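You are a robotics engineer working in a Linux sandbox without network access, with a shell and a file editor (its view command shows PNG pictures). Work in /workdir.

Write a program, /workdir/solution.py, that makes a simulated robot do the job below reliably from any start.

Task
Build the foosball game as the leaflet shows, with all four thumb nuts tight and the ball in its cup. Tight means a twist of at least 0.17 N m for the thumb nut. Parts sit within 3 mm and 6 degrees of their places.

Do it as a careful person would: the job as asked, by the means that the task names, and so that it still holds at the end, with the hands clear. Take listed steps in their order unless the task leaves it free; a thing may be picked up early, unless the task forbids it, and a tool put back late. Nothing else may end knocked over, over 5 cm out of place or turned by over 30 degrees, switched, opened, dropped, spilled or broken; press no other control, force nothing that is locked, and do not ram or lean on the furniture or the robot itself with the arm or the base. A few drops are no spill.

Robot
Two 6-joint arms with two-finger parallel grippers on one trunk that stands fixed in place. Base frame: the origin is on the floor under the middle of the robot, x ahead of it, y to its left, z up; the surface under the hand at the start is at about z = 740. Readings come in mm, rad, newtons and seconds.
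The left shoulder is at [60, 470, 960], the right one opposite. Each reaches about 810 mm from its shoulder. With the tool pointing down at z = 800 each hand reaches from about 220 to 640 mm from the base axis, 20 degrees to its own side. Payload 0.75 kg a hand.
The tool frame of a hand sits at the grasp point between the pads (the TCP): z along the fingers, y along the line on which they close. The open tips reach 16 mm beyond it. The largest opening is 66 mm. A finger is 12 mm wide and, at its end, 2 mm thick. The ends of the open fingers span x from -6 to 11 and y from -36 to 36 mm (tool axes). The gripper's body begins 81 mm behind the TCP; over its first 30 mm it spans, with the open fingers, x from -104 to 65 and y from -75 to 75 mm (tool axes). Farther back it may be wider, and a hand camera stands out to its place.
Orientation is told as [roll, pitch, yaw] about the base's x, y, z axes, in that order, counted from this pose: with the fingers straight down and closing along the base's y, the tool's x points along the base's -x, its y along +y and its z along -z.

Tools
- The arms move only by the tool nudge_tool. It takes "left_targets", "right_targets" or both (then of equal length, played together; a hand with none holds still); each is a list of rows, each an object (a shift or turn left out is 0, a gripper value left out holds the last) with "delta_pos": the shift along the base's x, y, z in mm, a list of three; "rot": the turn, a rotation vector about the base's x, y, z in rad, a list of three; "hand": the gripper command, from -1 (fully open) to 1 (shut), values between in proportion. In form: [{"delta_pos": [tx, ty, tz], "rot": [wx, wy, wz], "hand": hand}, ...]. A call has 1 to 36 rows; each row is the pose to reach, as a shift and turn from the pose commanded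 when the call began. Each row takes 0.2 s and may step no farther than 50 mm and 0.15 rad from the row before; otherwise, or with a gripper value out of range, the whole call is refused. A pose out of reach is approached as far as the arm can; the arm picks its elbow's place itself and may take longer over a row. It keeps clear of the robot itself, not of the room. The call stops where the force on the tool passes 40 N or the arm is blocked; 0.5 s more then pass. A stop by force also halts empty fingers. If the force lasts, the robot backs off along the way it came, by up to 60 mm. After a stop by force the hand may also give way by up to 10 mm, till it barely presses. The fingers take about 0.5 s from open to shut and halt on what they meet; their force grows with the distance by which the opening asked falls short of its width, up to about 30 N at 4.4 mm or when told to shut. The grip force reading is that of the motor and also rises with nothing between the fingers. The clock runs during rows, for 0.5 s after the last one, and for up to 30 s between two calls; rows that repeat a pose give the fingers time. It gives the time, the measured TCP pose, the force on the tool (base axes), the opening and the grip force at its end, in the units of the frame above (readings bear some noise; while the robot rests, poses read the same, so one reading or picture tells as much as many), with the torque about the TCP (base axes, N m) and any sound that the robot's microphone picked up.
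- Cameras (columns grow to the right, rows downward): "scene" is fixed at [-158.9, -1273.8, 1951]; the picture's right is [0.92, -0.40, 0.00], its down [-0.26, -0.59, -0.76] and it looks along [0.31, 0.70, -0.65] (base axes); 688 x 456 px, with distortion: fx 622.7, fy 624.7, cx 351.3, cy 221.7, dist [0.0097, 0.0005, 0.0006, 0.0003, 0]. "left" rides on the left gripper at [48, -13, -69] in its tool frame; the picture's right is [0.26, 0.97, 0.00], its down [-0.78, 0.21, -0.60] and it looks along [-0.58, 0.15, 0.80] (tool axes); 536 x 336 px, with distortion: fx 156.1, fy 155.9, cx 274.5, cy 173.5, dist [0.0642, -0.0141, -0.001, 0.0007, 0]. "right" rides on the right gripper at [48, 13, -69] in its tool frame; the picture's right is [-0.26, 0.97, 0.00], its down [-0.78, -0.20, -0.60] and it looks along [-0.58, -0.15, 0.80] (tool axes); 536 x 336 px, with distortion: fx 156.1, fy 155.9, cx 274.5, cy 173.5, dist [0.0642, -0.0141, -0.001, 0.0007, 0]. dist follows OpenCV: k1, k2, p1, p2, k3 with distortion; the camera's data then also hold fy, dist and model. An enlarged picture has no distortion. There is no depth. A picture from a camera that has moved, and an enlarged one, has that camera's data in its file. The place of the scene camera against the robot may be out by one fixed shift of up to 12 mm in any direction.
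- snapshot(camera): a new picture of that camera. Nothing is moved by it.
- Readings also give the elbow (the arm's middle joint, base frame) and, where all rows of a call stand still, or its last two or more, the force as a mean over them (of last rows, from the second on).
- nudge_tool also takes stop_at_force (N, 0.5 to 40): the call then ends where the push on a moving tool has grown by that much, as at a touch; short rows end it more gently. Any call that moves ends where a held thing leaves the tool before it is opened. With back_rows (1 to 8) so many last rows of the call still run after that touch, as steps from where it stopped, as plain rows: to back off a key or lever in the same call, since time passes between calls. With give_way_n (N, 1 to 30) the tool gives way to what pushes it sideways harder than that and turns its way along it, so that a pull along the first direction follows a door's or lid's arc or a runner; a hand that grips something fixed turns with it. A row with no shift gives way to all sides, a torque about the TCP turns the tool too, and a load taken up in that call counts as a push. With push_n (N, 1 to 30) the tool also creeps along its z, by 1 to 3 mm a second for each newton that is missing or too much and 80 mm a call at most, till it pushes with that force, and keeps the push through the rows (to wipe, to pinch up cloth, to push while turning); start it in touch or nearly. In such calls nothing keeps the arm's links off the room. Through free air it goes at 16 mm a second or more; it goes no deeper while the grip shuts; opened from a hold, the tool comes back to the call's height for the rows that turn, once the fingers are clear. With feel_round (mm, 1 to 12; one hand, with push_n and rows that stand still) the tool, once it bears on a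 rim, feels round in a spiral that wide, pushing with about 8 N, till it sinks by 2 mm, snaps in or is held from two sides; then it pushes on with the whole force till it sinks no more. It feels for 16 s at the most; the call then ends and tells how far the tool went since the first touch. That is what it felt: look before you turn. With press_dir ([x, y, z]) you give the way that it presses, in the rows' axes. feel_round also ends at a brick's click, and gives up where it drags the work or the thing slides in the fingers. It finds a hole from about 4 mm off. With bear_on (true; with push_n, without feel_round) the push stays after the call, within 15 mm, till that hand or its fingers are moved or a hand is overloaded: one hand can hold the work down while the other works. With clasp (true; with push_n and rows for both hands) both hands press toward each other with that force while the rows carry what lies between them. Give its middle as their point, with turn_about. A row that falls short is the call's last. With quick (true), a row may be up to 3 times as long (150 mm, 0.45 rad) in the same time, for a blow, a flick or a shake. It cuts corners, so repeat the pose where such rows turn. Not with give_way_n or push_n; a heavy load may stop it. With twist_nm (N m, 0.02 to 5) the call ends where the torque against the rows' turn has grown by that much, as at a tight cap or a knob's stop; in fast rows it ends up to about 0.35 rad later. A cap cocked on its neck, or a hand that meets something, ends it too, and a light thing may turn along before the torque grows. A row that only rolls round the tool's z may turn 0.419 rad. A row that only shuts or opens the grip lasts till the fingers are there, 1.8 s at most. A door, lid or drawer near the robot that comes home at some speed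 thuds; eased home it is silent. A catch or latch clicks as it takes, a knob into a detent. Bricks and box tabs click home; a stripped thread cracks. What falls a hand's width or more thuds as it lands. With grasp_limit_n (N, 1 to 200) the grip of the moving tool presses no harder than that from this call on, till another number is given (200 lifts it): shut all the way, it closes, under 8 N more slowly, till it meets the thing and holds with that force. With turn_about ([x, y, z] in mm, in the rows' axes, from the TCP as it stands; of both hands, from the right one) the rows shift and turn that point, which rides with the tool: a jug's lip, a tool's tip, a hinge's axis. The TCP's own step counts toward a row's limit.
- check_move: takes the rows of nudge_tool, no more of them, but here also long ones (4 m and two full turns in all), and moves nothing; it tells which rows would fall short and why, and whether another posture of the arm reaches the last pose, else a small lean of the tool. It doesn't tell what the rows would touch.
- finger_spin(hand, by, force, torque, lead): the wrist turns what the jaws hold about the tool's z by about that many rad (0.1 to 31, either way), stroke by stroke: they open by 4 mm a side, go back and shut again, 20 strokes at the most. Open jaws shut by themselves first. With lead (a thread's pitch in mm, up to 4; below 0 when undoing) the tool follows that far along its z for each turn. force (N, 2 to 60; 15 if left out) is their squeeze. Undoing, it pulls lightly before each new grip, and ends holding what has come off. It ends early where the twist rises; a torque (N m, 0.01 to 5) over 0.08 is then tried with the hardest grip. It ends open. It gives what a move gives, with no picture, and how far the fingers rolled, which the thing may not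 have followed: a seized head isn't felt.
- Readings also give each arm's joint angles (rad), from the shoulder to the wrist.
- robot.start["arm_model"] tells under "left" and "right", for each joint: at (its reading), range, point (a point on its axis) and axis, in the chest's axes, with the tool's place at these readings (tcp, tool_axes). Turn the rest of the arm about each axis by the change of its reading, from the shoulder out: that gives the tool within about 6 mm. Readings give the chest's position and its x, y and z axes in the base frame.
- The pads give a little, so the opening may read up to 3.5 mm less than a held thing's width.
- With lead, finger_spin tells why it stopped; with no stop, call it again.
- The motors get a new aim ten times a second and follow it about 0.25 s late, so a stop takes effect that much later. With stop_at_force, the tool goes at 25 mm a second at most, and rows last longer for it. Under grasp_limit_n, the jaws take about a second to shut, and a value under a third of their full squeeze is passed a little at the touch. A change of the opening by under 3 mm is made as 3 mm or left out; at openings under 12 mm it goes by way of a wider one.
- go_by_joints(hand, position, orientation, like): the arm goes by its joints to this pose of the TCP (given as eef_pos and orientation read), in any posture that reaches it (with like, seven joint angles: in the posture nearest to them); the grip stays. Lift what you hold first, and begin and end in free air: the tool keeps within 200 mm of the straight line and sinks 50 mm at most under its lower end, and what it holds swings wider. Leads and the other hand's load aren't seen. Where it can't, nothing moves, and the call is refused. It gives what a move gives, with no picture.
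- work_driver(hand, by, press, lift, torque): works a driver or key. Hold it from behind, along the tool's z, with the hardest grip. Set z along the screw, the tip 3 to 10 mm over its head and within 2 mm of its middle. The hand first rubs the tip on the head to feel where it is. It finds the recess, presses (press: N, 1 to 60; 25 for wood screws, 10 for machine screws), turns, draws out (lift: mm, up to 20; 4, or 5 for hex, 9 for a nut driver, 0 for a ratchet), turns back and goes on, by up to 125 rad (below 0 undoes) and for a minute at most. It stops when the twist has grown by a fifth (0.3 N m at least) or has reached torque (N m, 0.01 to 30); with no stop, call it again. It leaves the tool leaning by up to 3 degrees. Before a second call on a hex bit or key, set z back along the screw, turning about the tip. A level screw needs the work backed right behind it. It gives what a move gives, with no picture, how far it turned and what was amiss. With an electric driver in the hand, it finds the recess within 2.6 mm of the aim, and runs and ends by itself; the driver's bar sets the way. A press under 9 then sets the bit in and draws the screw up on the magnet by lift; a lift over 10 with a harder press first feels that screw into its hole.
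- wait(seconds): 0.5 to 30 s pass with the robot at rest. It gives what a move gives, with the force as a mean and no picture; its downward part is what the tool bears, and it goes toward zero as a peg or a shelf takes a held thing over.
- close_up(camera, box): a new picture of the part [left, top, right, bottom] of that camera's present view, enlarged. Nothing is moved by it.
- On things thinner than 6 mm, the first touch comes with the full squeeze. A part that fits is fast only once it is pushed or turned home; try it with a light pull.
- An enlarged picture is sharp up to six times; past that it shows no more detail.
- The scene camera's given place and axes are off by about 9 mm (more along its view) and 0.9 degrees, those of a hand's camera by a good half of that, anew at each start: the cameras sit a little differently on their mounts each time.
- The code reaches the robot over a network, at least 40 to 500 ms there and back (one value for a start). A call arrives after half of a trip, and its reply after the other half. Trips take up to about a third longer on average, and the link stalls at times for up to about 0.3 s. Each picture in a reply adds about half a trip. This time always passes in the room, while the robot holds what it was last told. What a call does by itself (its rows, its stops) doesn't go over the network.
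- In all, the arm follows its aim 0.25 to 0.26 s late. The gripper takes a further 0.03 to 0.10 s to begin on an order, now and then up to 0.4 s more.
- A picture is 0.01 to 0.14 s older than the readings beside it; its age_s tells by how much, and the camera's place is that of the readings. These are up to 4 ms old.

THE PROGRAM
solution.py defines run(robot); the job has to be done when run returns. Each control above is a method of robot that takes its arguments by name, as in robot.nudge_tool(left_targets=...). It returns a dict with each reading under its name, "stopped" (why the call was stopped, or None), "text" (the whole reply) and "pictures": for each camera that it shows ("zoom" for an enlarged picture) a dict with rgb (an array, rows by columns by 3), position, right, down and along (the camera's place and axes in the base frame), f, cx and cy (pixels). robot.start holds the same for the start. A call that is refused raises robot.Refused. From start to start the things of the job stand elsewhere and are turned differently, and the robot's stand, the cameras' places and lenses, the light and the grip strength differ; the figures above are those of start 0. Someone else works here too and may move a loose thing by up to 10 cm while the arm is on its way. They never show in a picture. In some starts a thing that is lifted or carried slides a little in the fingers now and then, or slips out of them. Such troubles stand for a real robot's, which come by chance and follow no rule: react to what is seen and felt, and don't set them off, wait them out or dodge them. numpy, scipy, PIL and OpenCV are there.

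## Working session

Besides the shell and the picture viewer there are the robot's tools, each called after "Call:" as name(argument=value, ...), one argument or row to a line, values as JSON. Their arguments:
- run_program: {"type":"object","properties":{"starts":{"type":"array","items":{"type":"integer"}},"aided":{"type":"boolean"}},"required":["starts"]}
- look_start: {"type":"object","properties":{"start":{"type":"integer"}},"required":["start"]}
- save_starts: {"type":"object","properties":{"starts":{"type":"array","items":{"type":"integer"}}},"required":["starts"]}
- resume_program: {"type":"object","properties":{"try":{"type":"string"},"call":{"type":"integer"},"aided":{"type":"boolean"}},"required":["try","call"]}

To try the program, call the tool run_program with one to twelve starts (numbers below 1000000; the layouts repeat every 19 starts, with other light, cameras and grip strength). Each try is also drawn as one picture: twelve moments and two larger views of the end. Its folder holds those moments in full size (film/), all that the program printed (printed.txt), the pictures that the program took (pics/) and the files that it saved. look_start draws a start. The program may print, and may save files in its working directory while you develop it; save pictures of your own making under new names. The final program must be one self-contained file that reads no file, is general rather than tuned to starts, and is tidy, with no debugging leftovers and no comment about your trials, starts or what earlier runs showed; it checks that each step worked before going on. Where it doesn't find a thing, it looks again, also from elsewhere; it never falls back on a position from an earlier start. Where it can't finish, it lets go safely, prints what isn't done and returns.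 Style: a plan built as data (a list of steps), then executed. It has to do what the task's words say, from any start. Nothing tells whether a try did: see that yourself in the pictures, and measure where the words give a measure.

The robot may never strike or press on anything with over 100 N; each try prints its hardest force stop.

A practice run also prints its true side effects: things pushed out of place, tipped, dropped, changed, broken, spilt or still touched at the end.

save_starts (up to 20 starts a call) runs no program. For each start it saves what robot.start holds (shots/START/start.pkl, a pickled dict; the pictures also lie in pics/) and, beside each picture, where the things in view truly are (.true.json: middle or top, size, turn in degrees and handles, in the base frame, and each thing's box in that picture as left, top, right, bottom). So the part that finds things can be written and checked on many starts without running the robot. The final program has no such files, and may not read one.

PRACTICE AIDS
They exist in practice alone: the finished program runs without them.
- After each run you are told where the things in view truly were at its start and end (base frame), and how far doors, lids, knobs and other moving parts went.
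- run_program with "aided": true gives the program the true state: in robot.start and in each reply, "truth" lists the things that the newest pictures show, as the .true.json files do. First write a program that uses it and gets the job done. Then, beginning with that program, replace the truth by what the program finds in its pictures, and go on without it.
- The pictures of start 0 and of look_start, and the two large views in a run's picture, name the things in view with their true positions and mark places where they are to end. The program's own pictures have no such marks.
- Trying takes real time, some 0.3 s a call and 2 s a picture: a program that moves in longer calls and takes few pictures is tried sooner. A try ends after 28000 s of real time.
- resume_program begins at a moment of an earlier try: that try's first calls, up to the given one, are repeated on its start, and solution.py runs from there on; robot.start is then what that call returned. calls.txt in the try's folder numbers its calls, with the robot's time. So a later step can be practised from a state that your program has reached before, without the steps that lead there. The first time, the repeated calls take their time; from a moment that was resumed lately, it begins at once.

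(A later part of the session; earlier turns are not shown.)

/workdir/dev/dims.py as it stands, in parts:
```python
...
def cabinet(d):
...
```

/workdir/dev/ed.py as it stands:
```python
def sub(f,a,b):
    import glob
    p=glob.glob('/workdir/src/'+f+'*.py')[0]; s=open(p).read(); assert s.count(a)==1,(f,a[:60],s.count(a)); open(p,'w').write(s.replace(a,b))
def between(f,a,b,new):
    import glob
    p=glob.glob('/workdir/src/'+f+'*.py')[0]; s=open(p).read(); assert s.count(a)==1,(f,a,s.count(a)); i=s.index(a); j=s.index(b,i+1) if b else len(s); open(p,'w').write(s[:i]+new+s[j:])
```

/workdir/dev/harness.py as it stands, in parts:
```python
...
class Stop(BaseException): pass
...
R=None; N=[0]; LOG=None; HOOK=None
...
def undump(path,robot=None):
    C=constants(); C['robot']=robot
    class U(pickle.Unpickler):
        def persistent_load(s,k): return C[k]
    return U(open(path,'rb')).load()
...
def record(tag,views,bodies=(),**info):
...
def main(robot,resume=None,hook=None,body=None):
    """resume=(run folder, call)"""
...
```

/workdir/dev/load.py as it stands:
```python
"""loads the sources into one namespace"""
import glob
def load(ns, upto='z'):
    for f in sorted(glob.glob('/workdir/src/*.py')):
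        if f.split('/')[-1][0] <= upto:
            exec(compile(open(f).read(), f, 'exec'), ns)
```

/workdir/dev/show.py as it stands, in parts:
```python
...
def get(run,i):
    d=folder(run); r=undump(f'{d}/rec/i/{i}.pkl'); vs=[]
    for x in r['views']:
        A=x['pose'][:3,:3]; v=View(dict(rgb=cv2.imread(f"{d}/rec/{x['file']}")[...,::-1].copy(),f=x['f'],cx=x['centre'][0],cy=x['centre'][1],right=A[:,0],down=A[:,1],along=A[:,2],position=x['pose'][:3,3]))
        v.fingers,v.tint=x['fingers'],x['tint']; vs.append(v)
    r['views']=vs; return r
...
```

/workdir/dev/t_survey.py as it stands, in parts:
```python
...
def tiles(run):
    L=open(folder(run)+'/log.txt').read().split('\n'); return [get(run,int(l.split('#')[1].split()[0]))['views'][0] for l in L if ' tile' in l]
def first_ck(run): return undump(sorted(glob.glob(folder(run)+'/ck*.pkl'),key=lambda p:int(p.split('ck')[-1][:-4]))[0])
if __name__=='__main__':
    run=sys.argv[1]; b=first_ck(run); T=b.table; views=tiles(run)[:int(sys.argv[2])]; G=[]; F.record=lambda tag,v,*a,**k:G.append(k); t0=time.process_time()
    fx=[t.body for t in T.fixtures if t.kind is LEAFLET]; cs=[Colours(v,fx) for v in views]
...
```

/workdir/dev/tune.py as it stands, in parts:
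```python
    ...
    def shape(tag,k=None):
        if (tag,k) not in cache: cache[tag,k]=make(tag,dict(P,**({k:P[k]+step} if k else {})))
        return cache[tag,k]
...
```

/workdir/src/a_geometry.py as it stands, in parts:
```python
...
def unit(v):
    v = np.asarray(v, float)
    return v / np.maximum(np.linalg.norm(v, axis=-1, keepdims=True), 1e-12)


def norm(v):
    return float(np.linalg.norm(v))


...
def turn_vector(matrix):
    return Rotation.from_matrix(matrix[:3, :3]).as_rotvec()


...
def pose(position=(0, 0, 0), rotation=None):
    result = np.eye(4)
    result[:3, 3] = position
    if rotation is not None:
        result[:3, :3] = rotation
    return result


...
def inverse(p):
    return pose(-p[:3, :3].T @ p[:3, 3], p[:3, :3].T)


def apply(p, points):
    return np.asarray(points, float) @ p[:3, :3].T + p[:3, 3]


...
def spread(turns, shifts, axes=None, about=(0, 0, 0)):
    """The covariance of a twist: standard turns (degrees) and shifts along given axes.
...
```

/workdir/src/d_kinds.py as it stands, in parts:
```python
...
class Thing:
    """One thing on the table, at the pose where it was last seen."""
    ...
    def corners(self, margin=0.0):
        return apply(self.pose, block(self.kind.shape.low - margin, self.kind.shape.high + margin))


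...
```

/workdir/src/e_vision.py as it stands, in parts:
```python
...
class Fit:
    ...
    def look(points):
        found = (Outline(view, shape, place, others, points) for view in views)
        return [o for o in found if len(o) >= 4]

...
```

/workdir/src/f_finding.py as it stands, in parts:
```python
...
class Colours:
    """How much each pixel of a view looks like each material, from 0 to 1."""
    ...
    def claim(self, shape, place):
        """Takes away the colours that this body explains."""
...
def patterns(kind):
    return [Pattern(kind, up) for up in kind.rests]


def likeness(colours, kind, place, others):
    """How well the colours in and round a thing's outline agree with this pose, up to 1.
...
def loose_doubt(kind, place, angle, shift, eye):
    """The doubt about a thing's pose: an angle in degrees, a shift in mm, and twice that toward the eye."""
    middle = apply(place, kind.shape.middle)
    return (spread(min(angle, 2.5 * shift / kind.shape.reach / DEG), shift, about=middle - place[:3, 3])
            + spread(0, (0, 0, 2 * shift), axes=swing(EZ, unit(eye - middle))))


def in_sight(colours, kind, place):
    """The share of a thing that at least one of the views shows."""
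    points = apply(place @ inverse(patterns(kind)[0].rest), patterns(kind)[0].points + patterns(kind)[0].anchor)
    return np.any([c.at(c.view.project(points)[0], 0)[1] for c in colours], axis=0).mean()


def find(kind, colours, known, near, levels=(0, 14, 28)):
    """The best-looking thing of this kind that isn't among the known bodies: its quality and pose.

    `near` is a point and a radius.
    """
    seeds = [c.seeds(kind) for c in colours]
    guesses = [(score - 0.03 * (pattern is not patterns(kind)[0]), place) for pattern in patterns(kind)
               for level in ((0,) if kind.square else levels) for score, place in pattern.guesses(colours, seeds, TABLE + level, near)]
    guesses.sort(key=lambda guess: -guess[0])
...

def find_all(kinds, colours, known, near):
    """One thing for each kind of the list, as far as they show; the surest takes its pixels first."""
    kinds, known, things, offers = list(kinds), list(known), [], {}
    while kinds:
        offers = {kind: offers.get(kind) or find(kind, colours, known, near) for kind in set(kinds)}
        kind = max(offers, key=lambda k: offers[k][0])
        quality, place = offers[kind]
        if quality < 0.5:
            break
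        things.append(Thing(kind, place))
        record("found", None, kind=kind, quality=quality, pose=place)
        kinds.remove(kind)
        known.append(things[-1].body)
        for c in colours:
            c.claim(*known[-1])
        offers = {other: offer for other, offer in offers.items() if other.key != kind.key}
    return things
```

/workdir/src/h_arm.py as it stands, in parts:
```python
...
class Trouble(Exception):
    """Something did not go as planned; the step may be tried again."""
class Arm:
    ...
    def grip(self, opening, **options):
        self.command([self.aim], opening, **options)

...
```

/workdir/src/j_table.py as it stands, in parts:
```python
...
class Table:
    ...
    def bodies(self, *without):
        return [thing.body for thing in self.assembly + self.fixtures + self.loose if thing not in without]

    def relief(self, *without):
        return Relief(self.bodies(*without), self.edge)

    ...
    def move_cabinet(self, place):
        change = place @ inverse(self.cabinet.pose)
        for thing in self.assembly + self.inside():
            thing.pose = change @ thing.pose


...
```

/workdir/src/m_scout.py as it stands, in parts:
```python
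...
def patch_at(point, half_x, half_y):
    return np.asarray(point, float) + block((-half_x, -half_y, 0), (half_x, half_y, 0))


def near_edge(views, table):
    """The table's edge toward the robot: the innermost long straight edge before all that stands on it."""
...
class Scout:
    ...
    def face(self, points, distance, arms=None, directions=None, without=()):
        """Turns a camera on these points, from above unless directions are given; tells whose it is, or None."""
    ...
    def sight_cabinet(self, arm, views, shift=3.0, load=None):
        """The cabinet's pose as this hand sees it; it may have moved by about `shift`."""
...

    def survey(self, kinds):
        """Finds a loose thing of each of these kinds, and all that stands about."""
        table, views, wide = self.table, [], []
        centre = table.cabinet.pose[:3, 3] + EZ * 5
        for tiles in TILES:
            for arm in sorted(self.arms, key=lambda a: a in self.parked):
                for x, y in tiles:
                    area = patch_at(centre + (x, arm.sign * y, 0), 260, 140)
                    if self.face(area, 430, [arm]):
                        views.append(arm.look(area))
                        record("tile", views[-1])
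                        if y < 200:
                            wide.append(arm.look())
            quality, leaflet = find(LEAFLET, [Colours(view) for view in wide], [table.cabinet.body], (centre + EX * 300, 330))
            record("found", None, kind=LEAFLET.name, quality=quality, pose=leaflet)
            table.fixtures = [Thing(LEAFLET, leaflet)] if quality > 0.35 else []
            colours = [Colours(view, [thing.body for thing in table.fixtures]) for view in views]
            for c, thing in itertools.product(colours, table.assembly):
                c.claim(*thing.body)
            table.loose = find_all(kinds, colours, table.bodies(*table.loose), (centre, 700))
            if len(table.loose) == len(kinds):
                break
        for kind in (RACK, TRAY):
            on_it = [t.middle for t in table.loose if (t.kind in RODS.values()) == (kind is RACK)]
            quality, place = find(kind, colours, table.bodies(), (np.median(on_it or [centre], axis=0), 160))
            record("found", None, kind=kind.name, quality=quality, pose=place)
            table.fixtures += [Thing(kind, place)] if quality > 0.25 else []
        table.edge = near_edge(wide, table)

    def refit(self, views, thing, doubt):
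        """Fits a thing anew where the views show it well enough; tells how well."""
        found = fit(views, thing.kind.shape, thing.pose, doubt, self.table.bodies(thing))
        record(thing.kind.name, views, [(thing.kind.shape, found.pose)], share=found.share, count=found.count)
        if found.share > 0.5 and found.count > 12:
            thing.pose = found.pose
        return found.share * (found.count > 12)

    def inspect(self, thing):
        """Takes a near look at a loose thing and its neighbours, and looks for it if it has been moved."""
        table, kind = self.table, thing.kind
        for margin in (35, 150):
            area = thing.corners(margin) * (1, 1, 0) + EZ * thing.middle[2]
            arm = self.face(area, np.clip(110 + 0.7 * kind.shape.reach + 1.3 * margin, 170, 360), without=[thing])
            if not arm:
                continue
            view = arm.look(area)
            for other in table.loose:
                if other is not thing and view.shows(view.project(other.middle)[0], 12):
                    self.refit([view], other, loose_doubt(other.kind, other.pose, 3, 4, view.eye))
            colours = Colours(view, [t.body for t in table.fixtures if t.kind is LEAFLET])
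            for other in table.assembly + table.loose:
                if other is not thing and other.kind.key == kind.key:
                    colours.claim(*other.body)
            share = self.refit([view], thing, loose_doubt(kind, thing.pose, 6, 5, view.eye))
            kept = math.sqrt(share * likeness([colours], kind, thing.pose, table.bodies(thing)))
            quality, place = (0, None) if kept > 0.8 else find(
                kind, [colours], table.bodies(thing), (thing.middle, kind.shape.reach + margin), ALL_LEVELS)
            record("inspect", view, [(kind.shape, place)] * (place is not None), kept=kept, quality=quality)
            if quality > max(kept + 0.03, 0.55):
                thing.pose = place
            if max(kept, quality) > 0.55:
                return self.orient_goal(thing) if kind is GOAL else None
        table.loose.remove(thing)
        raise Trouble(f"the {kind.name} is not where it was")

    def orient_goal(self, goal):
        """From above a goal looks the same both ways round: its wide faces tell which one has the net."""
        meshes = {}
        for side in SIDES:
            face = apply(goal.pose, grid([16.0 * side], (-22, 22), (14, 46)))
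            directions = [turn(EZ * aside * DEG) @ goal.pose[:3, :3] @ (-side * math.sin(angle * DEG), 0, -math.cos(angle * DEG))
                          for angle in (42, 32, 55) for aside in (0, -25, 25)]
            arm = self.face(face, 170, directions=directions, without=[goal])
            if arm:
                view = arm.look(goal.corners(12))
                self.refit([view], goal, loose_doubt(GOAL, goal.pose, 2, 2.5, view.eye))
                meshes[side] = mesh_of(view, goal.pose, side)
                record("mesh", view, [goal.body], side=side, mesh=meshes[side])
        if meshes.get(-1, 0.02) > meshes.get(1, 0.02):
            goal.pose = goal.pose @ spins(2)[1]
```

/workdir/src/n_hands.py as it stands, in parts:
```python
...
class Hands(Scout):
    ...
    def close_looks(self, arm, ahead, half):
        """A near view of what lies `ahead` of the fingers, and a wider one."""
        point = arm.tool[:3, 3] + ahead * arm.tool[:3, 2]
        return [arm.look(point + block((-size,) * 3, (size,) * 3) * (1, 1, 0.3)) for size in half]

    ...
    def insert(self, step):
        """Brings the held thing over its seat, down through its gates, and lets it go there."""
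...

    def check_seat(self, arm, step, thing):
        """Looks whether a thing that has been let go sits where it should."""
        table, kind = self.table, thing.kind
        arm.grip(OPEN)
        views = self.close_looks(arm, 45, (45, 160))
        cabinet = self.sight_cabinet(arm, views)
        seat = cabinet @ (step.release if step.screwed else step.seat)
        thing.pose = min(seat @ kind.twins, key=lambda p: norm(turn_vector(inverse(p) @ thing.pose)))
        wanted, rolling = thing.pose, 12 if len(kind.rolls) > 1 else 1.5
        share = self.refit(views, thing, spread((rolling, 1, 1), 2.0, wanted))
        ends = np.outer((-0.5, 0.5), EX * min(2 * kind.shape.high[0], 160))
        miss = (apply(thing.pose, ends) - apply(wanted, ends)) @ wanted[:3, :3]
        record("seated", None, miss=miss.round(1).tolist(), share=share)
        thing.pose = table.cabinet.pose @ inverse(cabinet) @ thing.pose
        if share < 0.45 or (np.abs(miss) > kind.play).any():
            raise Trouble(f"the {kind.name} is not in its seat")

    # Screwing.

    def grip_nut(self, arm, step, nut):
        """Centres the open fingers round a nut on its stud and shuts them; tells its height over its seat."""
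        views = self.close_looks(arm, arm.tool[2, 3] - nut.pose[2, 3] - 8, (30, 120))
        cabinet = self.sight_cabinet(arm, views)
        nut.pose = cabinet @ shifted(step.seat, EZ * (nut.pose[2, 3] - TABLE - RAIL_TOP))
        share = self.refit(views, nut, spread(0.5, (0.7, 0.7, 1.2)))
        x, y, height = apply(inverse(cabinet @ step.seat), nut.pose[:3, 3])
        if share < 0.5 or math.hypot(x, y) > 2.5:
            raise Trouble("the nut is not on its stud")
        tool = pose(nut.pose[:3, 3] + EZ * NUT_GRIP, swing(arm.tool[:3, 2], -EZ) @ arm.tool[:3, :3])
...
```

```bash
cd /workdir; cat > /tmp/d2.py <<'E'
exec(open('/workdir/dev/t_survey.py').read().split("if __name__=='__main__':\n    run")[0])
run='027_start1'; b=first_ck(run); T=b.table; views=tiles(run)[:8]
fx=[t.body for t in T.fixtures if t.kind is LEAFLET]; cs=[Colours(v,fx) for v in views]
for c in cs: c.claim(*T.cabinet.body)
F.record=lambda tag,v,*a,**k: print(k['kind'].name,'%.2f'%k['quality'],fmt(k['pose']))
found=find_all([s.kind for s in PLAN],cs,[T.cabinet.body]+fx,(T.cabinet.middle,700))
known=[T.cabinet.body]+fx+[t.body for t in found]
of=F.fit
def ff(vs,shape,place,doubt,others=(),most=450):
    r=of(vs,shape,place,doubt,others,most); print('  fit',fmt(place),'->',fmt(r.pose),'%.2f %.0f'%(r.share,r.count), '%.2f'%likeness([c for c in cs if c.view in vs],NUT,r.pose,known)); return r
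F.fit=ff
q,P=F.find(NUT,cs,known,(T.cabinet.middle,700)); print(q,fmt(P))
E
OMP_NUM_THREADS=1 python3 /tmp/d2.py; python3 dev/truth.py 1 2>&1 | head -30; cat dev/truth.py
```

```text
thumb nut 0.78 (322.3,-367.4,745.0|16 t13)
rail 0.77 (487.6,-180.0,754.6|-4 t6)
thumb nut 0.76 (590.1,-383.8,744.4|26 t8)
rail 0.75 (448.6,-234.7,751.5|-0 t1)
goal 0.73 (424.3,-355.3,748.6|-91 t0)
thumb nut 0.72 (268.8,-244.3,753.9|-151 t82)
ball 0.69 (566.1,-303.2,754.3|-7 t1)
goal 0.69 (424.0,-289.5,747.6|-93 t1)
blue keeper rod 0.67 (462.7,283.7,797.0|178 t7)
blue score bar 0.57 (538.1,-321.7,747.8|-89 t16)
red keeper rod 0.56 (466.7,438.0,796.1|-2 t6)
red forward rod 0.56 (464.3,334.2,795.0|-2 t1)
blue forward rod 0.54 (464.2,387.2,797.8|178 t1)
red score bar 0.53 (491.6,-320.9,745.7|-88 t12)
  fit (532.7,-568.9,780.0|-102 t90) -> (533.1,-569.4,778.9|-5 t90) 0.33 31 0.60
  fit (437.0,-567.9,780.0|-91 t90) -> (444.6,-564.9,781.1|97 t77) 0.15 30 0.42
  fit (546.6,-572.9,766.0|-102 t90) -> (550.3,-571.9,761.1|-116 t83) 0.26 43 0.55
  fit (562.6,-575.7,752.0|-91 t90) -> (565.0,-575.0,746.8|-112 t79) 0.24 33 0.46
  fit (455.0,-556.2,752.0|98 t90) -> (458.2,-553.5,754.1|34 t90) 0.07 37 0.63
  fit (240.2,-224.3,780.0|-69 t90) -> (237.5,-224.1,789.0|108 t78) 0.11 60 0.56
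  fit (234.1,-196.6,752.0|-69 t90) -> (229.3,-196.1,753.5|157 t90) 0.09 57 0.54
  fit (233.7,-188.2,780.0|176 t90) -> (230.2,-189.1,781.8|-3 t81) 0.27 29 0.66
  fit (188.5,312.4,752.0|87 t90) -> (183.3,309.4,753.7|88 t84) 0.09 44 0.47
  fit (179.5,534.2,766.0|9 t90) -> (175.9,531.3,764.3|3 t73) 0.21 51 0.76
0.4449674110200327 (533.1,-569.4,778.9|-5 t90)
0 CAB(446,-6,791|-179) ball(535,-370,758|-90) bbar(488,-373,760|0) bf(403,444,771|-79) bk(415,225,787|90 t9) goal(378,-340,773|-90) goal(378,-406,773|-90) nut(308,-450,750|-9 t14) nut(272,-398,756|-90) nut(317,-342,756|-90) nut(543,-448,751|123 t48) rail(468,-196,746|1) rail(400,-287,762|0) rbar(442,-373,760|0) rf(369,278,787|-90) rk(369,383,787|-90 t9)
1 CAB(466,2,791|-16) ball(568,-306,757|86) bbar(538,-323,760|0) bf(492,384,787|88) bk(489,279,787|88 t9) goal(428,-290,773|-90) goal(428,-356,773|-90) nut(322,-371,756|109) nut(592,-385,756|148) nut(263,-248,751|100 t90) nut(416,-404,748|68) rail(490,-183,762|-4) rail(450,-237,762|0) rbar(492,-323,760|0) rf(444,334,787|-92) rk(447,439,787|-92 t9)
2 CAB(456,30,791|175) ball(528,-315,758|-97) bbar(481,-312,760|-6) bf(411,390,787|101) bk(431,287,787|101 t9) goal(376,-267,773|-96) goal(368,-333,773|-96) nut(270,-257,756|-96) nut(260,-327,756|5) nut(277,-390,748|0) nut(308,-318,756|-96) rail(408,-173,762|-6) rail(403,-217,762|-6) rbar(435,-307,760|-6) rf(376,330,787|-79) rk(356,433,787|-79 t9)
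3 CAB(470,-64,791|7) ball(585,-370,758|-90) bbar(547,-424,760|174) bf(464,334,787|108) bk(496,234,787|108 t9) goal(302,-342,773|-11) goal(423,-465,768|71 t19) nut(316,-454,748|141) nut(452,-345,756|71) nut(384,-370,756|3) nut(411,-331,756|180) rail(450,-243,762|0) rail(450,-287,762|0) rbar(492,-373,760|0) rf(436,270,787|-72) rk(404,370,787|-72 t9)
4 CAB(482,-52,791|170) ball(495,-363,757|-124) bbar(538,-373,760|0) bf(396,435,771|-94) bk(466,207,787|91 t9) goal(428,-340,773|-90) goal(428,-406,773|-90) nut(322,-342,756|-90) nut(322,-398,756|-90) nut(367,-342,756|-90) nut(307,-453,748|-43) rail(450,-243,762|0) rail(450,-287,762|0) rbar(570,-451,759|1 t7) rf(419,260,787|-89) rk(418,365,787|-89 t9)
5 CAB(546,20,791|-178) ball(631,-264,758|-91) bbar(584,-265,760|-1) bf(552,415,787|81) bk(536,311,787|81 t9) goal(475,-229,773|-91) goal(473,-295,773|-91) nut(369,-229,756|-91) nut(357,-351,748|48) nut(414,-345,751|-7 t90) nut(416,-252,756|-54) rail(500,-133,762|-1) rail(499,-177,762|-1) rbar(538,-264,760|-1) rf(499,371,787|-99) rk(514,475,787|-99 t9)
6 CAB(439,52,791|8) ball(531,-404,749|-42) bbar(526,-351,760|78) bf(407,375,787|84) bk(397,271,787|84 t9) goal(378,-290,773|-90) goal(391,-410,770|165 t12) nut(296,-284,756|31) nut(272,-348,756|-90) nut(360,-336,756|-50) nut(331,-388,756|48) rail(424,-192,762|179) rail(400,-237,762|0) rbar(442,-323,760|0) rf(356,328,787|-96) rk(366,433,787|-96 t9)
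7 CAB(420,-17,791|-90) ball(535,-370,758|-90) bbar(488,-373,760|0) bf(413,343,787|87) bk(407,238,787|87 t9) goal(378,-340,773|-90) goal(378,-406,773|-90) nut(272,-342,756|-90) nut(273,-454,748|12) nut(533,-438,756|117) nut(312,-362,756|71) rail(400,-243,762|0) rail(422,-275,762|0) rbar(442,-373,760|0) rf(364,294,787|-93) rk(370,399,787|-93 t9)
8 CAB(446,-68,791|-95) ball(535,-420,758|-90) bbar(489,-478,760|-173) bf(420,293,787|88) bk(417,188,787|88 t9) goal(378,-390,773|-90) goal(391,-482,773|134) nut(260,-408,756|-68) nut(264,-503,748|-154) nut(313,-500,750|-74 t14) nut(317,-418,756|-33) rail(400,-293,762|0) rail(400,-337,762|0) rbar(442,-423,760|0) rf(372,243,787|-92) rk(375,348,787|-92 t9)
9 CAB(601,-65,791|174) ball(687,-451,749|151) bbar(667,-390,760|-89) bf(581,347,787|93) bk(586,242,787|93 t9) goal(528,-340,773|-90) goal(525,-396,773|-176) nut(425,-367,756|-168) nut(453,-458,751|-175 t90) nut(504,-454,748|-113) nut(467,-398,756|-90) rail(490,-242,761|-4 t3) rail(550,-287,762|0) rbar(592,-373,760|0) rf(537,293,787|-87) rk(532,398,787|-87 t9)
10 CAB(534,-66,791|-88) ball(554,-457,757|31) bbar(562,-408,760|-96) bf(518,278,787|86) bk(511,173,787|86 t9) goal(469,-397,773|164) goal(478,-456,773|-90) nut(373,-486,756|178) nut(384,-383,756|100) nut(630,-507,751|-10 t90) nut(417,-448,756|-90) rail(500,-293,762|0) rail(500,-337,762|0) rbar(478,-502,752|89) rf(468,229,787|-94) rk(476,334,787|-94 t9)
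11 CAB(451,25,791|-177) ball(316,-222,757|-134) bbar(494,-252,760|-178) bf(419,428,787|98) bk(433,324,787|98 t9) goal(379,-230,773|-88) goal(381,-296,773|-88) nut(273,-236,756|-88) nut(275,-292,756|-88) nut(322,-277,756|159) nut(368,-350,748|17) rail(367,-127,762|6) rail(398,-176,762|2) rbar(444,-261,760|2) rf(380,370,787|-82) rk(367,474,787|-82 t9)
12 CAB(572,112,791|-10) ball(694,-209,758|-89) bbar(647,-212,760|1) bf(575,511,787|90) bk(576,406,787|90 t9) goal(537,-181,773|-89) goal(538,-247,773|-89) nut(612,-304,748|-1) nut(413,-304,748|-124) nut(415,-213,756|-150) nut(525,-299,748|95) rail(558,-83,762|1) rail(558,-127,762|1) rbar(601,-213,760|1) rf(529,459,787|-90) rk(528,564,787|-90 t9)
13 CAB(466,-43,791|-172) ball(408,-499,749|95) bbar(562,-414,760|-3) bf(460,331,787|103) bk(484,228,787|103 t9) goal(454,-375,773|-93) goal(460,-434,773|2) nut(348,-372,756|-93) nut(342,-469,756|-58) nut(393,-374,756|-93) nut(406,-441,756|77) rail(481,-279,762|-3) rail(479,-323,762|-3) rbar(516,-411,760|-3) rf(427,269,787|-77) rk(403,372,787|-77 t9)
import json,glob
def things(k):
    out={}
    for cam in('scene','left','right'):
        for t in json.load(open(f'/workdir/shots/{k}/pics/000_{cam}.true.json'))['things']:
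            out[(t['name'],tuple(t['centre']))]=t
    return list(out.values())
if __name__=='__main__':
    ab={'foosball cabinet':'CAB','red keeper rod':'rk','blue forward rod':'bf','red forward rod':'rf','blue keeper rod':'bk','side rail':'rail','goal':'goal','red score bar':'rbar','blue score bar':'bbar','yellow ball':'ball','thumb nut':'nut'}
    for k in range(14):
        print(k,' '.join('%s(%d,%d,%d|%d%s)'%(ab.get(t['name'],t['name']),*t['centre'],t['yaw'],' t%d'%t['tilt'] if t['tilt'] else '') for t in sorted(things(k),key=lambda t:ab.get(t['name']))))
```

```bash
cd /workdir; cat > /tmp/e.py <<'E'
import sys; sys.path.insert(0,'/workdir/dev')
from ed import *
between('f_','def find(kind','def find_all','''def judge(kind, colours, place, doubt, known):
    """Fits a thing to the views: how sure it is that it is there, and its pose."""
    found = fit([c.view for c in colours], kind.shape, place, doubt, known)
    return math.sqrt(found.share * likeness(colours, kind, found.pose, known)), found.pose


def find(kind, colours, known, near, levels=(0, 14, 28)):
    """The best-looking thing of this kind that isn't among the known bodies: its quality and pose.

    `near` is a point and a radius.
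    """
    seeds = [c.seeds(kind) for c in colours]
    guesses = [(score - 0.03 * (pattern is not patterns(kind)[0]), place) for pattern in patterns(kind)
               for level in ((0,) if kind.square else levels) for score, place in pattern.guesses(colours, seeds, TABLE + level, near)]
    guesses.sort(key=lambda guess: -guess[0])
    tried, best = [], (0.0, None)
    for score, place in guesses:
        if len(tried) == (4 if kind.shape.reach > 100 else 10) or score < max(0.3, guesses[0][0] - 0.3 - 0.2 * (best[0] < 0.6)):
            break
        middle = apply(place, kind.shape.middle)
        there = [p for p in tried if norm(middle - apply(p, kind.shape.middle)) < 20]
        if len(there) > 3 or any(p[2, :3] @ place[2, :3] > 0.8 and (len(kind.twins) > 1 and p[2, 2] > 0.9 or p[:3, 0] @ place[:3, 0] > 0.7)
                                 for p in there):
            continue
        tried.append(place)
        best_placed = sorted(colours, key=lambda c: norm(c.view.eye - middle) - 1e3 * in_sight([c], kind, place))[:3]
        eye = best_placed[0].view.eye
        doubt = (spread((0.4, 0.4, 3), (12, 20, 2), place) if kind.square
                 else loose_doubt(kind, place, 8, 0.7 * patterns(kind)[0].step, eye))
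        quality, place = judge(kind, best_placed, place, doubt, known)
        if len(colours) > 1 and quality > 0.4 and in_sight(best_placed[:1], kind, place) > 0.8:
            quality = max(quality, judge(kind, best_placed[:1], place, loose_doubt(kind, place, 2, 2, eye), known)[0])
        quality *= min(1.0, in_sight(colours, kind, place) / (0.4 if kind.square else 0.8))
        if quality > best[0]:
            best = quality, place
    return best


''')
between('m_','    def survey(','        for kind in (RACK, TRAY)','''    def survey(self, kinds):
        """Finds a loose thing of each of these kinds, and all that stands about."""
        table, views, wide, missing = self.table, [], [], list(kinds)
        centre, found = table.cabinet.pose[:3, 3] + EZ * 5, []
        for tiles in TILES:
            for arm in sorted(self.arms, key=lambda a: a in self.parked):
                for x, y in tiles:
                    area = patch_at(centre + (x, arm.sign * y, 0), 260, 140)
                    if self.face(area, 430, [arm]):
                        views.append(arm.look(area))
                        record("tile", views[-1])
                        if y < 200:
                            wide.append(arm.look())
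            if not table.fixtures:
                quality, place = find(LEAFLET, [Colours(view) for view in wide], [table.cabinet.body], (centre + EX * 300, 330))
                record("found", None, kind=LEAFLET.name, quality=quality, pose=place)
                table.fixtures = [Thing(LEAFLET, place)] if quality > 0.35 else []
            colours = [Colours(view, table.masks()) for view in views]
            for c, thing in itertools.product(colours, table.assembly + found):
                c.claim(*thing.body)
            for thing in find_all(missing, colours, table.bodies(*table.loose) + [t.body for t in found], (centre, 700)):
                found.append(thing)
                missing.remove(thing.kind)
            table.loose = list(found)
            if not missing:
                break
        if not any(thing.kind in (RACK, TRAY) for thing in table.fixtures):
            self.find_boards(colours)
            table.edge = near_edge(wide, table)

    def find_boards(self, colours):
        """Finds the rack under the rods and the tray under the other parts."""
        table = self.table
''')
sub('m_','''np.median(on_it or [centre], axis=0)''','''np.median(on_it or [table.cabinet.middle], axis=0)''')
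sub('m_','''            table.fixtures += [Thing(kind, place)] if quality > 0.25 else []
        table.edge = near_edge(wide, table)
''','''            table.fixtures += [Thing(kind, place)] if quality > 0.25 else []
''')
sub('m_','''Colours(view, [t.body for t in table.fixtures if t.kind is LEAFLET])''','''Colours(view, table.masks())''')
sub('j_','''    def relief(self, *without):''','''    def masks(self):
        """The leaflet's pictures must not be taken for parts."""
        return [thing.body for thing in self.fixtures if thing.kind is LEAFLET]

    def relief(self, *without):''')
sub('m_','''meshes.get(-1, 0.02) > meshes.get(1, 0.02)''','''meshes.get(-1, 0.01) > meshes.get(1, 0.01)''')
E
python3 /tmp/e.py; (OMP_NUM_THREADS=1 python3 dev/t_survey.py 027_start1 8 &  OMP_NUM_THREADS=1 python3 dev/t_survey.py 027_start3 8; wait)
cat > solution.py <<'E'
import sys; sys.path.insert(0,'/workdir/dev')
import harness as H
def hook(tag,x):
    if tag=='trouble':
        hook.n=getattr(hook,'n',0)+1
        if hook.n>=3: raise H.Stop()
def run(robot): H.main(robot,resume=('027_start3',224),hook=hook)
E
```

```text
15 goal 0.88 rail 0.88 rail 0.85 goal 0.85 thumb nut 0.84 thumb nut 0.84 thumb nut 0.89 thumb nut 0.78 blue score bar 0.73 red score bar 0.68 red keeper rod 0.68 ball 0.66 blue keeper rod 0.64 blue forward rod 0.63 red forward rod 0.59 37.295567043999995
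thumb nut 0.45421794321992853 (235.3,268.4,756.0|7 t9)
goal 0.5690258192695424 (555.4,-610.9,779.3|91 t18)
ball 0.0 False
15 rail 0.87 thumb nut 0.87 rail 0.84 thumb nut 0.83 ball 0.80 blue keeper rod 0.78 goal 0.77 goal 0.76 thumb nut 0.72 blue forward rod 0.69 red keeper rod 0.69 red forward rod 0.65 blue score bar 0.63 red score bar 0.57 thumb nut 0.54 38.608049824
thumb nut 0.48843797683845075 (224.1,-155.2,754.3|-0 t78)
goal 0.06723572473178104 (353.2,413.5,791.0|52 t74)
ball 0.0 False
```

Call:
resume_program(
  try="027_start3",
  call=224,
)

```text
start 3: the program ran to its end; ended at 591 s after 141 calls; force stops 0; side effects: none; picture: runs/030_start3/film.png
truly, at the start (base frame, mm): foosball cabinet middle [470.0, -64.0, 791.0], turned 7.0 degrees; red keeper rod middle [404.0, 370.0, 787.0], turned -72.0 degrees; blue forward rod middle [464.0, 334.0, 787.0], turned 108.0 degrees; red forward rod middle [436.0, 270.0, 787.0], turned -72.0 degrees; blue keeper rod middle [496.0, 234.0, 787.0], turned 108.0 degrees; side rail middle [450.0, -243.0, 762.0], turned 0.0 degrees; goal middle [302.0, -342.0, 773.0], turned -11.0 degrees; red score bar middle [492.0, -373.0, 760.0], turned 0.0 degrees; side rail middle [450.0, -287.0, 762.0], turned 0.0 degrees; goal middle [423.0, -465.0, 768.0], turned 71.0 degrees; blue score bar middle [547.0, -424.0, 760.0], turned 174.0 degrees; yellow ball middle [585.0, -370.0, 758.0], turned -90.0 degrees; thumb nut middle [316.0, -454.0, 748.0], turned 141.0 degrees; thumb nut middle [452.0, -345.0, 756.0], turned 71.0 degrees; thumb nut middle [384.0, -370.0, 756.0], turned 3.0 degrees; thumb nut middle [411.0, -331.0, 756.0], turned 180.0 degrees
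truly, at the end (base frame, mm): foosball cabinet middle [388.0, -42.0, 791.0], turned -2.0 degrees; red keeper rod middle [284.0, -48.0, 803.0], turned -2.0 degrees; blue forward rod middle [356.0, -5.0, 809.0], turned -178.0 degrees; red forward rod middle [424.0, -53.0, 803.0], turned -2.0 degrees; blue keeper rod middle [505.0, 100.0, 767.0], turned 90.0 degrees; side rail middle [450.0, -243.0, 762.0], turned 0.0 degrees; goal middle [236.0, -22.0, 789.0], turned 178.0 degrees; red score bar middle [492.0, -373.0, 760.0], turned 0.0 degrees; side rail middle [450.0, -287.0, 762.0], turned 0.0 degrees; goal middle [540.0, -35.0, 789.0], turned -2.0 degrees; blue score bar middle [547.0, -424.0, 760.0], turned 174.0 degrees; yellow ball middle [585.0, -370.0, 758.0], turned -90.0 degrees; thumb nut middle [316.0, -454.0, 748.0], turned 141.0 degrees; thumb nut middle [452.0, -345.0, 756.0], turned 71.0 degrees; thumb nut middle [384.0, -370.0, 756.0], turned 3.0 degrees; thumb nut middle [411.0, -331.0, 756.0], turned 180.0 degrees
blue keeper rod: the blue keeper rod can't be seated as it is held
blue keeper rod: the cabinet is not to be seen
blue keeper rod: the cabinet is not to be seen
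stopped
calls 365 t 590 cpu 41
```

```bash
cd /workdir; cut -c1-200 runs/030_start3/log.txt | head -120
```

```text
c224 t0 CHECKPOINT done=2 cpu=0
c227 t395 #0 red forward rod share=0.75 count=151.86 at=(462.9,280.2,795.9|19 t1)
c227 t395 #1 blue forward rod share=0.81 count=178.72 at=(446.6,329.6,795.2|-161 t1)
c227 t395 #2 red keeper rod share=0.82 count=129.04 at=(430.3,378.3,794.6|18 t7)
c227 t395 #3 inspect kept=0.77 quality=0.76 at=(430.3,378.3,794.6|18 t6)
c227 t395 leg arm=left cost=0.067 last=True start=(409.1,370.2,802.6|18 t7) end=(291.5,-45.4,821.7|88 t0)
c230 t400 #4 red keeper rod share=0.73 count=188.48 at=(428.7,377.7,794.9|18 t9)
c232 t404 close in miss=[-1.06  1.49 -0.24]
c234 t406 shut opening=4.70 miss=[ 0.   -0.19  0.28 -0.89 -0.71 -1.96]
c237 t408 #5 red keeper rod share=0.68 count=153.22 at=(428.3,378.6,825.1|19 t10)
c240 t413 #6 red keeper rod share=0.70 count=147.18 at=(289.6,-21.9,846.1|88 t1)
c240 t413 #7 cabinet share=0.89 count=374.24 at=(397.0,-27.3,740.0|-2 t0)
c243 t415 #8 red keeper rod share=0.68 count=144.36 at=(292.1,-22.0,833.5|88 t0)
c243 t415 #9 cabinet share=0.85 count=389.12 at=(397.0,-27.2,740.3|-2 t0)
c244 t418 dip aim=[0. 0. 0.] tried=[ 0.81  0.7  -0.01] height=2.52
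c245 t420 dip aim=[0. 0. 0.] tried=[2.16 0.54 0.01] height=-1.45
c246 t421 peck height=-2.41 offset=[2.27 0.59 0.  ]
c248 t421 #10 red keeper rod share=0.64 count=142.60 at=(292.2,-21.3,823.3|88 t1)
c248 t421 #11 cabinet share=0.87 count=369.86 at=(397.0,-27.2,740.1|-2 t0)
c248 t421 seen height=-1.47 offset=[2.19 0.47 0.  ]
c249 t424 dip aim=[ 0.1  -0.21 -0.  ] tried=[-1.02 -0.89 -0.01] height=4.53
c250 t425 peck height=-4.75 offset=[-0.4  -0.32 -0.01]
c252 t425 #12 red keeper rod share=0.64 count=143.00 at=(292.9,-23.8,820.8|88 t0)
c252 t425 #13 cabinet share=0.88 count=362.76 at=(397.2,-27.1,739.9|-2 t0)
c252 t425 seen height=-4.60 offset=[-0.24 -0.18 -0.01]
c259 t432 #14 cabinet share=0.86 count=452.22 at=(397.1,-27.0,739.9|-2 t0)
c259 t432 #15 red keeper rod share=0.67 count=182.22 at=(292.4,-23.4,815.8|88 t10)
c259 t432 seated miss=[[0.2, 1.0, 0.9], [0.2, -0.6, 2.1]] share=0.67
c259 t432 CHECKPOINT done=3 cpu=11
c261 t440 #16 blue keeper rod share=0.74 count=131.80 at=(480.7,229.3,795.5|-161 t3)
c261 t440 #17 blue forward rod share=0.70 count=168.06 at=(447.5,328.9,795.6|-161 t9)
c261 t440 #18 red forward rod share=0.72 count=181.88 at=(464.1,279.3,795.4|18 t8)
c261 t440 #19 inspect kept=0.73 quality=0.73 at=(464.1,279.3,795.4|18 t8)
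c261 t440 leg arm=left cost=0.65 last=True start=(454.2,277.0,802.8|-163 t11) end=(429.8,-38.2,820.9|-94 t17)
c264 t445 #20 red forward rod share=0.72 count=308.94 at=(463.2,281.1,796.1|18 t8)
c266 t449 close in miss=[ 1.27  0.87 -1.23]
c268 t452 shut opening=6.50 miss=[-0.18  0.23  0.03 -1.16  0.4  -1.27]
c271 t453 #21 red forward rod share=0.74 count=247.80 at=(461.3,282.5,821.6|18 t8)
c274 t458 #22 red forward rod share=0.66 count=236.78 at=(429.0,-30.4,843.7|88 t0)
c274 t458 #23 cabinet share=0.77 count=349.38 at=(395.8,-25.1,738.6|-2 t0)
c277 t460 #24 red forward rod share=0.71 count=241.84 at=(428.4,-27.3,833.1|89 t0)
c277 t460 #25 cabinet share=0.75 count=342.90 at=(395.7,-24.6,738.5|-2 t0)
c278 t463 dip aim=[0. 0. 0.] tried=[ 0.76  1.02 -0.  ] height=1.23
c279 t464 peck height=-5.74 offset=[ 1.19  0.87 -0.  ]
c281 t464 #26 red forward rod share=0.73 count=234.06 at=(429.9,-25.4,819.6|88 t0)
c281 t464 #27 cabinet share=0.80 count=368.86 at=(395.8,-25.1,739.2|-2 t0)
c281 t464 seen height=-4.48 offset=[0.51 0.98 0.  ]
c288 t470 #28 cabinet share=0.86 count=350.06 at=(395.9,-25.1,738.8|-2 t0)
c288 t470 #29 red forward rod share=0.67 count=213.34 at=(430.5,-26.3,814.3|88 t10)
c288 t470 seated miss=[[-0.5, 0.6, 2.2], [-0.5, 0.5, 1.5]] share=0.67
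c288 t470 CHECKPOINT done=4 cpu=19
c290 t478 #30 blue forward rod share=0.81 count=195.16 at=(445.3,330.1,795.4|-161 t9)
c290 t478 #31 inspect kept=0.77 quality=0.74 at=(445.4,330.0,795.1|-161 t6)
c290 t478 leg arm=left cost=0.20 last=True start=(461.6,334.2,803.2|-161 t9) end=(361.4,-7.3,821.7|-92 t0)
c293 t483 #32 blue forward rod share=0.71 count=277.46 at=(446.7,330.3,796.9|-161 t9)
c295 t486 close in miss=[-1.09 -0.4  -1.26]
c297 t489 shut opening=6.80 miss=[ 0.02 -0.3  -0.27  0.08  0.66 -0.94]
c300 t491 #33 blue forward rod share=0.74 count=136.24 at=(445.2,332.0,822.7|-161 t12)
c303 t496 #34 blue forward rod share=0.78 count=127.38 at=(358.3,-25.5,843.9|-92 t2)
c303 t496 #35 cabinet share=0.89 count=315.42 at=(396.1,-25.8,739.0|-2 t0)
c306 t498 #36 blue forward rod share=0.78 count=127.26 at=(358.8,-24.9,833.5|-92 t0)
c306 t498 #37 cabinet share=0.87 count=279.36 at=(395.8,-25.5,739.1|-2 t0)
c307 t500 dip aim=[0. 0. 0.] tried=[ 0.8  -1.08 -0.  ] height=2.43
c308 t502 dip aim=[0. 0. 0.] tried=[0.73 0.05 0.01] height=2.48
c309 t504 peck height=-3.61 offset=[0.28 0.09 0.01]
c311 t504 #38 blue forward rod share=0.77 count=127.38 at=(360.5,-24.3,820.3|-92 t0)
c311 t504 #39 cabinet share=0.85 count=286.18 at=(396.2,-25.1,738.3|-2 t0)
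c311 t504 seen height=-2.94 offset=[0.25 0.29 0.01]
c318 t510 #40 cabinet share=0.87 count=237.24 at=(396.5,-24.8,736.4|-2 t0)
c318 t510 #41 blue forward rod share=0.61 count=181.44 at=(361.3,-24.4,813.3|-92 t1)
c318 t510 seated miss=[[0.7, -0.5, 2.5], [0.6, 1.6, 4.0]] share=0.61
c318 t510 CHECKPOINT done=5 cpu=25
c320 t518 #42 blue keeper rod share=0.67 count=124.70 at=(479.0,231.1,796.1|-161 t5)
c320 t518 #43 inspect kept=0.68 quality=0.75 at=(478.9,230.8,796.8|-161 t4)
c320 t518 leg arm=left cost=1.78 last=True start=(510.6,243.1,803.8|-163 t15) end=(506.0,8.7,820.9|-95 t17)
c323 t522 #44 blue keeper rod share=0.78 count=214.62 at=(480.1,232.1,797.7|-161 t8)
c325 t526 close in miss=[-1.2   1.15  0.5 ]
c327 t528 shut opening=6.50 miss=[-0.04 -0.1  -0.04  1.51  1.12  0.58]
c330 t530 #45 blue keeper rod share=0.83 count=177.08 at=(478.9,232.6,823.9|-161 t9)
c333 t535 #46 blue keeper rod share=0.75 count=152.36 at=(505.9,-27.0,844.8|-92 t1)
c333 t535 #47 cabinet share=0.74 count=148.98 at=(392.2,-24.7,732.9|-2 t1)
c333 t535 trouble text=the blue keeper rod can't be seated as it is held
c337 t543 #48 blue keeper rod share=0.79 count=169.60 at=(481.1,106.0,806.7|179 t4)
c348 t558 #49 cabinet share=0.28 count=123.00 at=(390.8,-33.6,737.5|0 t0)
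c350 t561 #50 spot quality=0.60 at=(395.8,-26.9,738.6|-2 t1)
c352 t565 #51 cabinet share=0.36 count=84.00 at=(382.9,-39.1,737.2|7 t0)
c354 t567 #52 spot quality=0.60 at=(395.9,-26.9,738.7|-2 t1)
c354 t567 trouble text=the cabinet is not to be seen
c359 t574 #53 cabinet share=0.25 count=89.20 at=(393.3,-20.6,739.7|0 t0)
c361 t577 #54 spot quality=0.59 at=(396.3,-27.3,738.0|-2 t1)
c363 t585 #55 cabinet share=0.24 count=87.00 at=(399.4,-13.4,739.6|7 t0)
c365 t590 #56 spot quality=0.59 at=(396.7,-28.4,737.7|-2 t0)
c365 t590 trouble text=the cabinet is not to be seen
```

View /workdir/runs/030_start3/film.png

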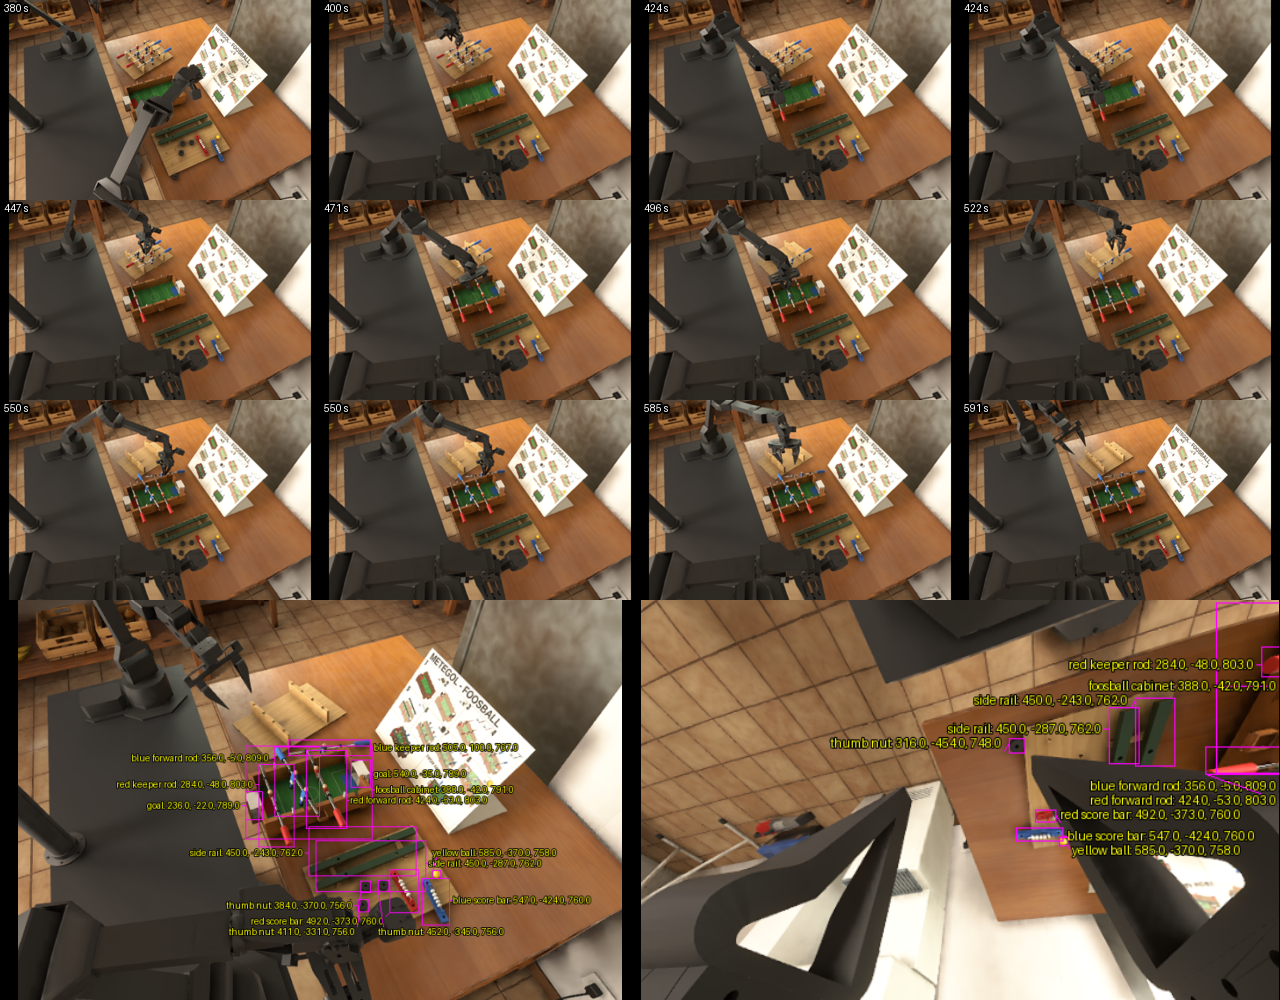

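```bash
cd /workdir; python3 dev/show.py 030 40,41,46,47,48n,49,50,51 0.75
```

```text
(no output)
```

View /tmp/m.png

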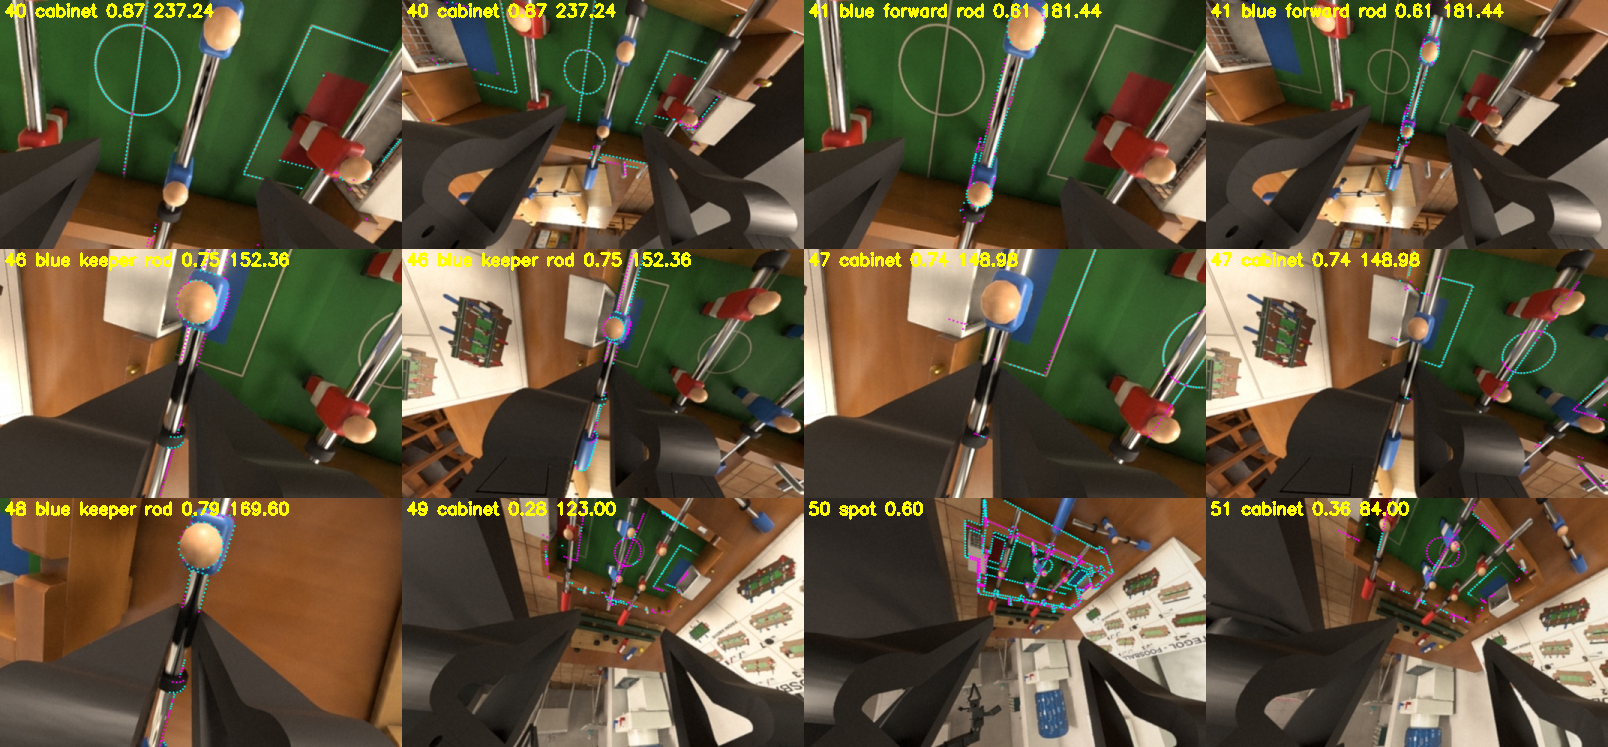

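```bash
cd /workdir; python3 - <<'E'
import sys; sys.path.insert(0,'/workdir/dev')
from harness import *
for c in (224,288,318):
    import glob
    p=glob.glob('runs/0*_start3/ck%d.pkl'%c)[-1]; b=undump(p); R=b.table.cabinet.pose[:3,:3]; print(c,np.abs(R.T@R-np.eye(3)).max())
E
cat > /tmp/e.py <<'E'
import sys; sys.path.insert(0,'/workdir/dev')
from ed import *
sub('j_','''        change = place @ inverse(self.cabinet.pose)
''','''        change = place @ np.linalg.inv(self.cabinet.pose)
''')
between('n_','    def check_seat(','    # Screwing.','''    def check_seat(self, arm, step, thing):
        """Looks, from where the hand let go and from aside, whether a thing sits where it should."""
        table, kind = self.table, thing.kind
        arm.grip(OPEN)
        views = self.close_looks(arm, 45, (45, 160))
        sightings = [(views, self.sight_cabinet(arm, views))]
        seat = table.cabinet.pose @ (step.release if step.screwed else step.seat)
        thing.pose = min(seat @ kind.twins, key=lambda p: norm(turn_vector(inverse(p) @ thing.pose)))
        local = inverse(table.cabinet.pose) @ thing.pose
        ends = np.outer((-1, 1), EX * min(kind.shape.high[0], 80))
        slants = [thing.pose[:3, :3] @ (x, y, -1) for y in (-0.8, 0.8, -0.5, 0.5) for x in (0, -0.4, 0.4)]
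        slants.sort(key=lambda slant: unit(slant) @ unit(thing.middle - views[0].eye))
        arm = self.face(apply(thing.pose, ends + kind.shape.high * EZ), 190, directions=slants, without=[thing])
        if arm:
            views = [arm.look(thing.corners(25)), arm.look(table.cabinet.corners())]
            sightings.append((views, self.sight_cabinet(arm, views)))
        for views, cabinet in sightings:
            for view in views:
                view.pose = table.cabinet.pose @ inverse(cabinet) @ view.pose
        thing.pose = wanted = table.cabinet.pose @ local
        doubt = spread((12 if len(kind.rolls) > 1 else 2, 2, 2), 2.5, wanted)
        share = self.refit([view for views, _ in sightings for view in views], thing, doubt)
        miss = (apply(thing.pose, ends) - apply(wanted, ends)) @ wanted[:3, :3]
        record("seated", None, miss=miss.round(1).tolist(), share=share)
        if share < 0.45 or (np.abs(miss) > kind.play).any():
            raise Trouble(f"the {kind.name} is not in its seat")

''')
E
python3 /tmp/e.py
cat > solution.py <<'E'
import sys; sys.path.insert(0,'/workdir/dev')
import harness as H
def hook(tag,x):
    if tag=='trouble':
        hook.n=getattr(hook,'n',0)+1
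        if hook.n>=3: raise H.Stop()
def run(robot): H.main(robot,resume=('030_start3',288),hook=hook)
E
```

```text
224 1.132046374729967e-05
288 0.005814361791659728
318 0.09758542027499595
```

```bash
cd /workdir; sed -i "s/'030_start3',288/'027_start3',224/" solution.py
```

```text
(no output)
```

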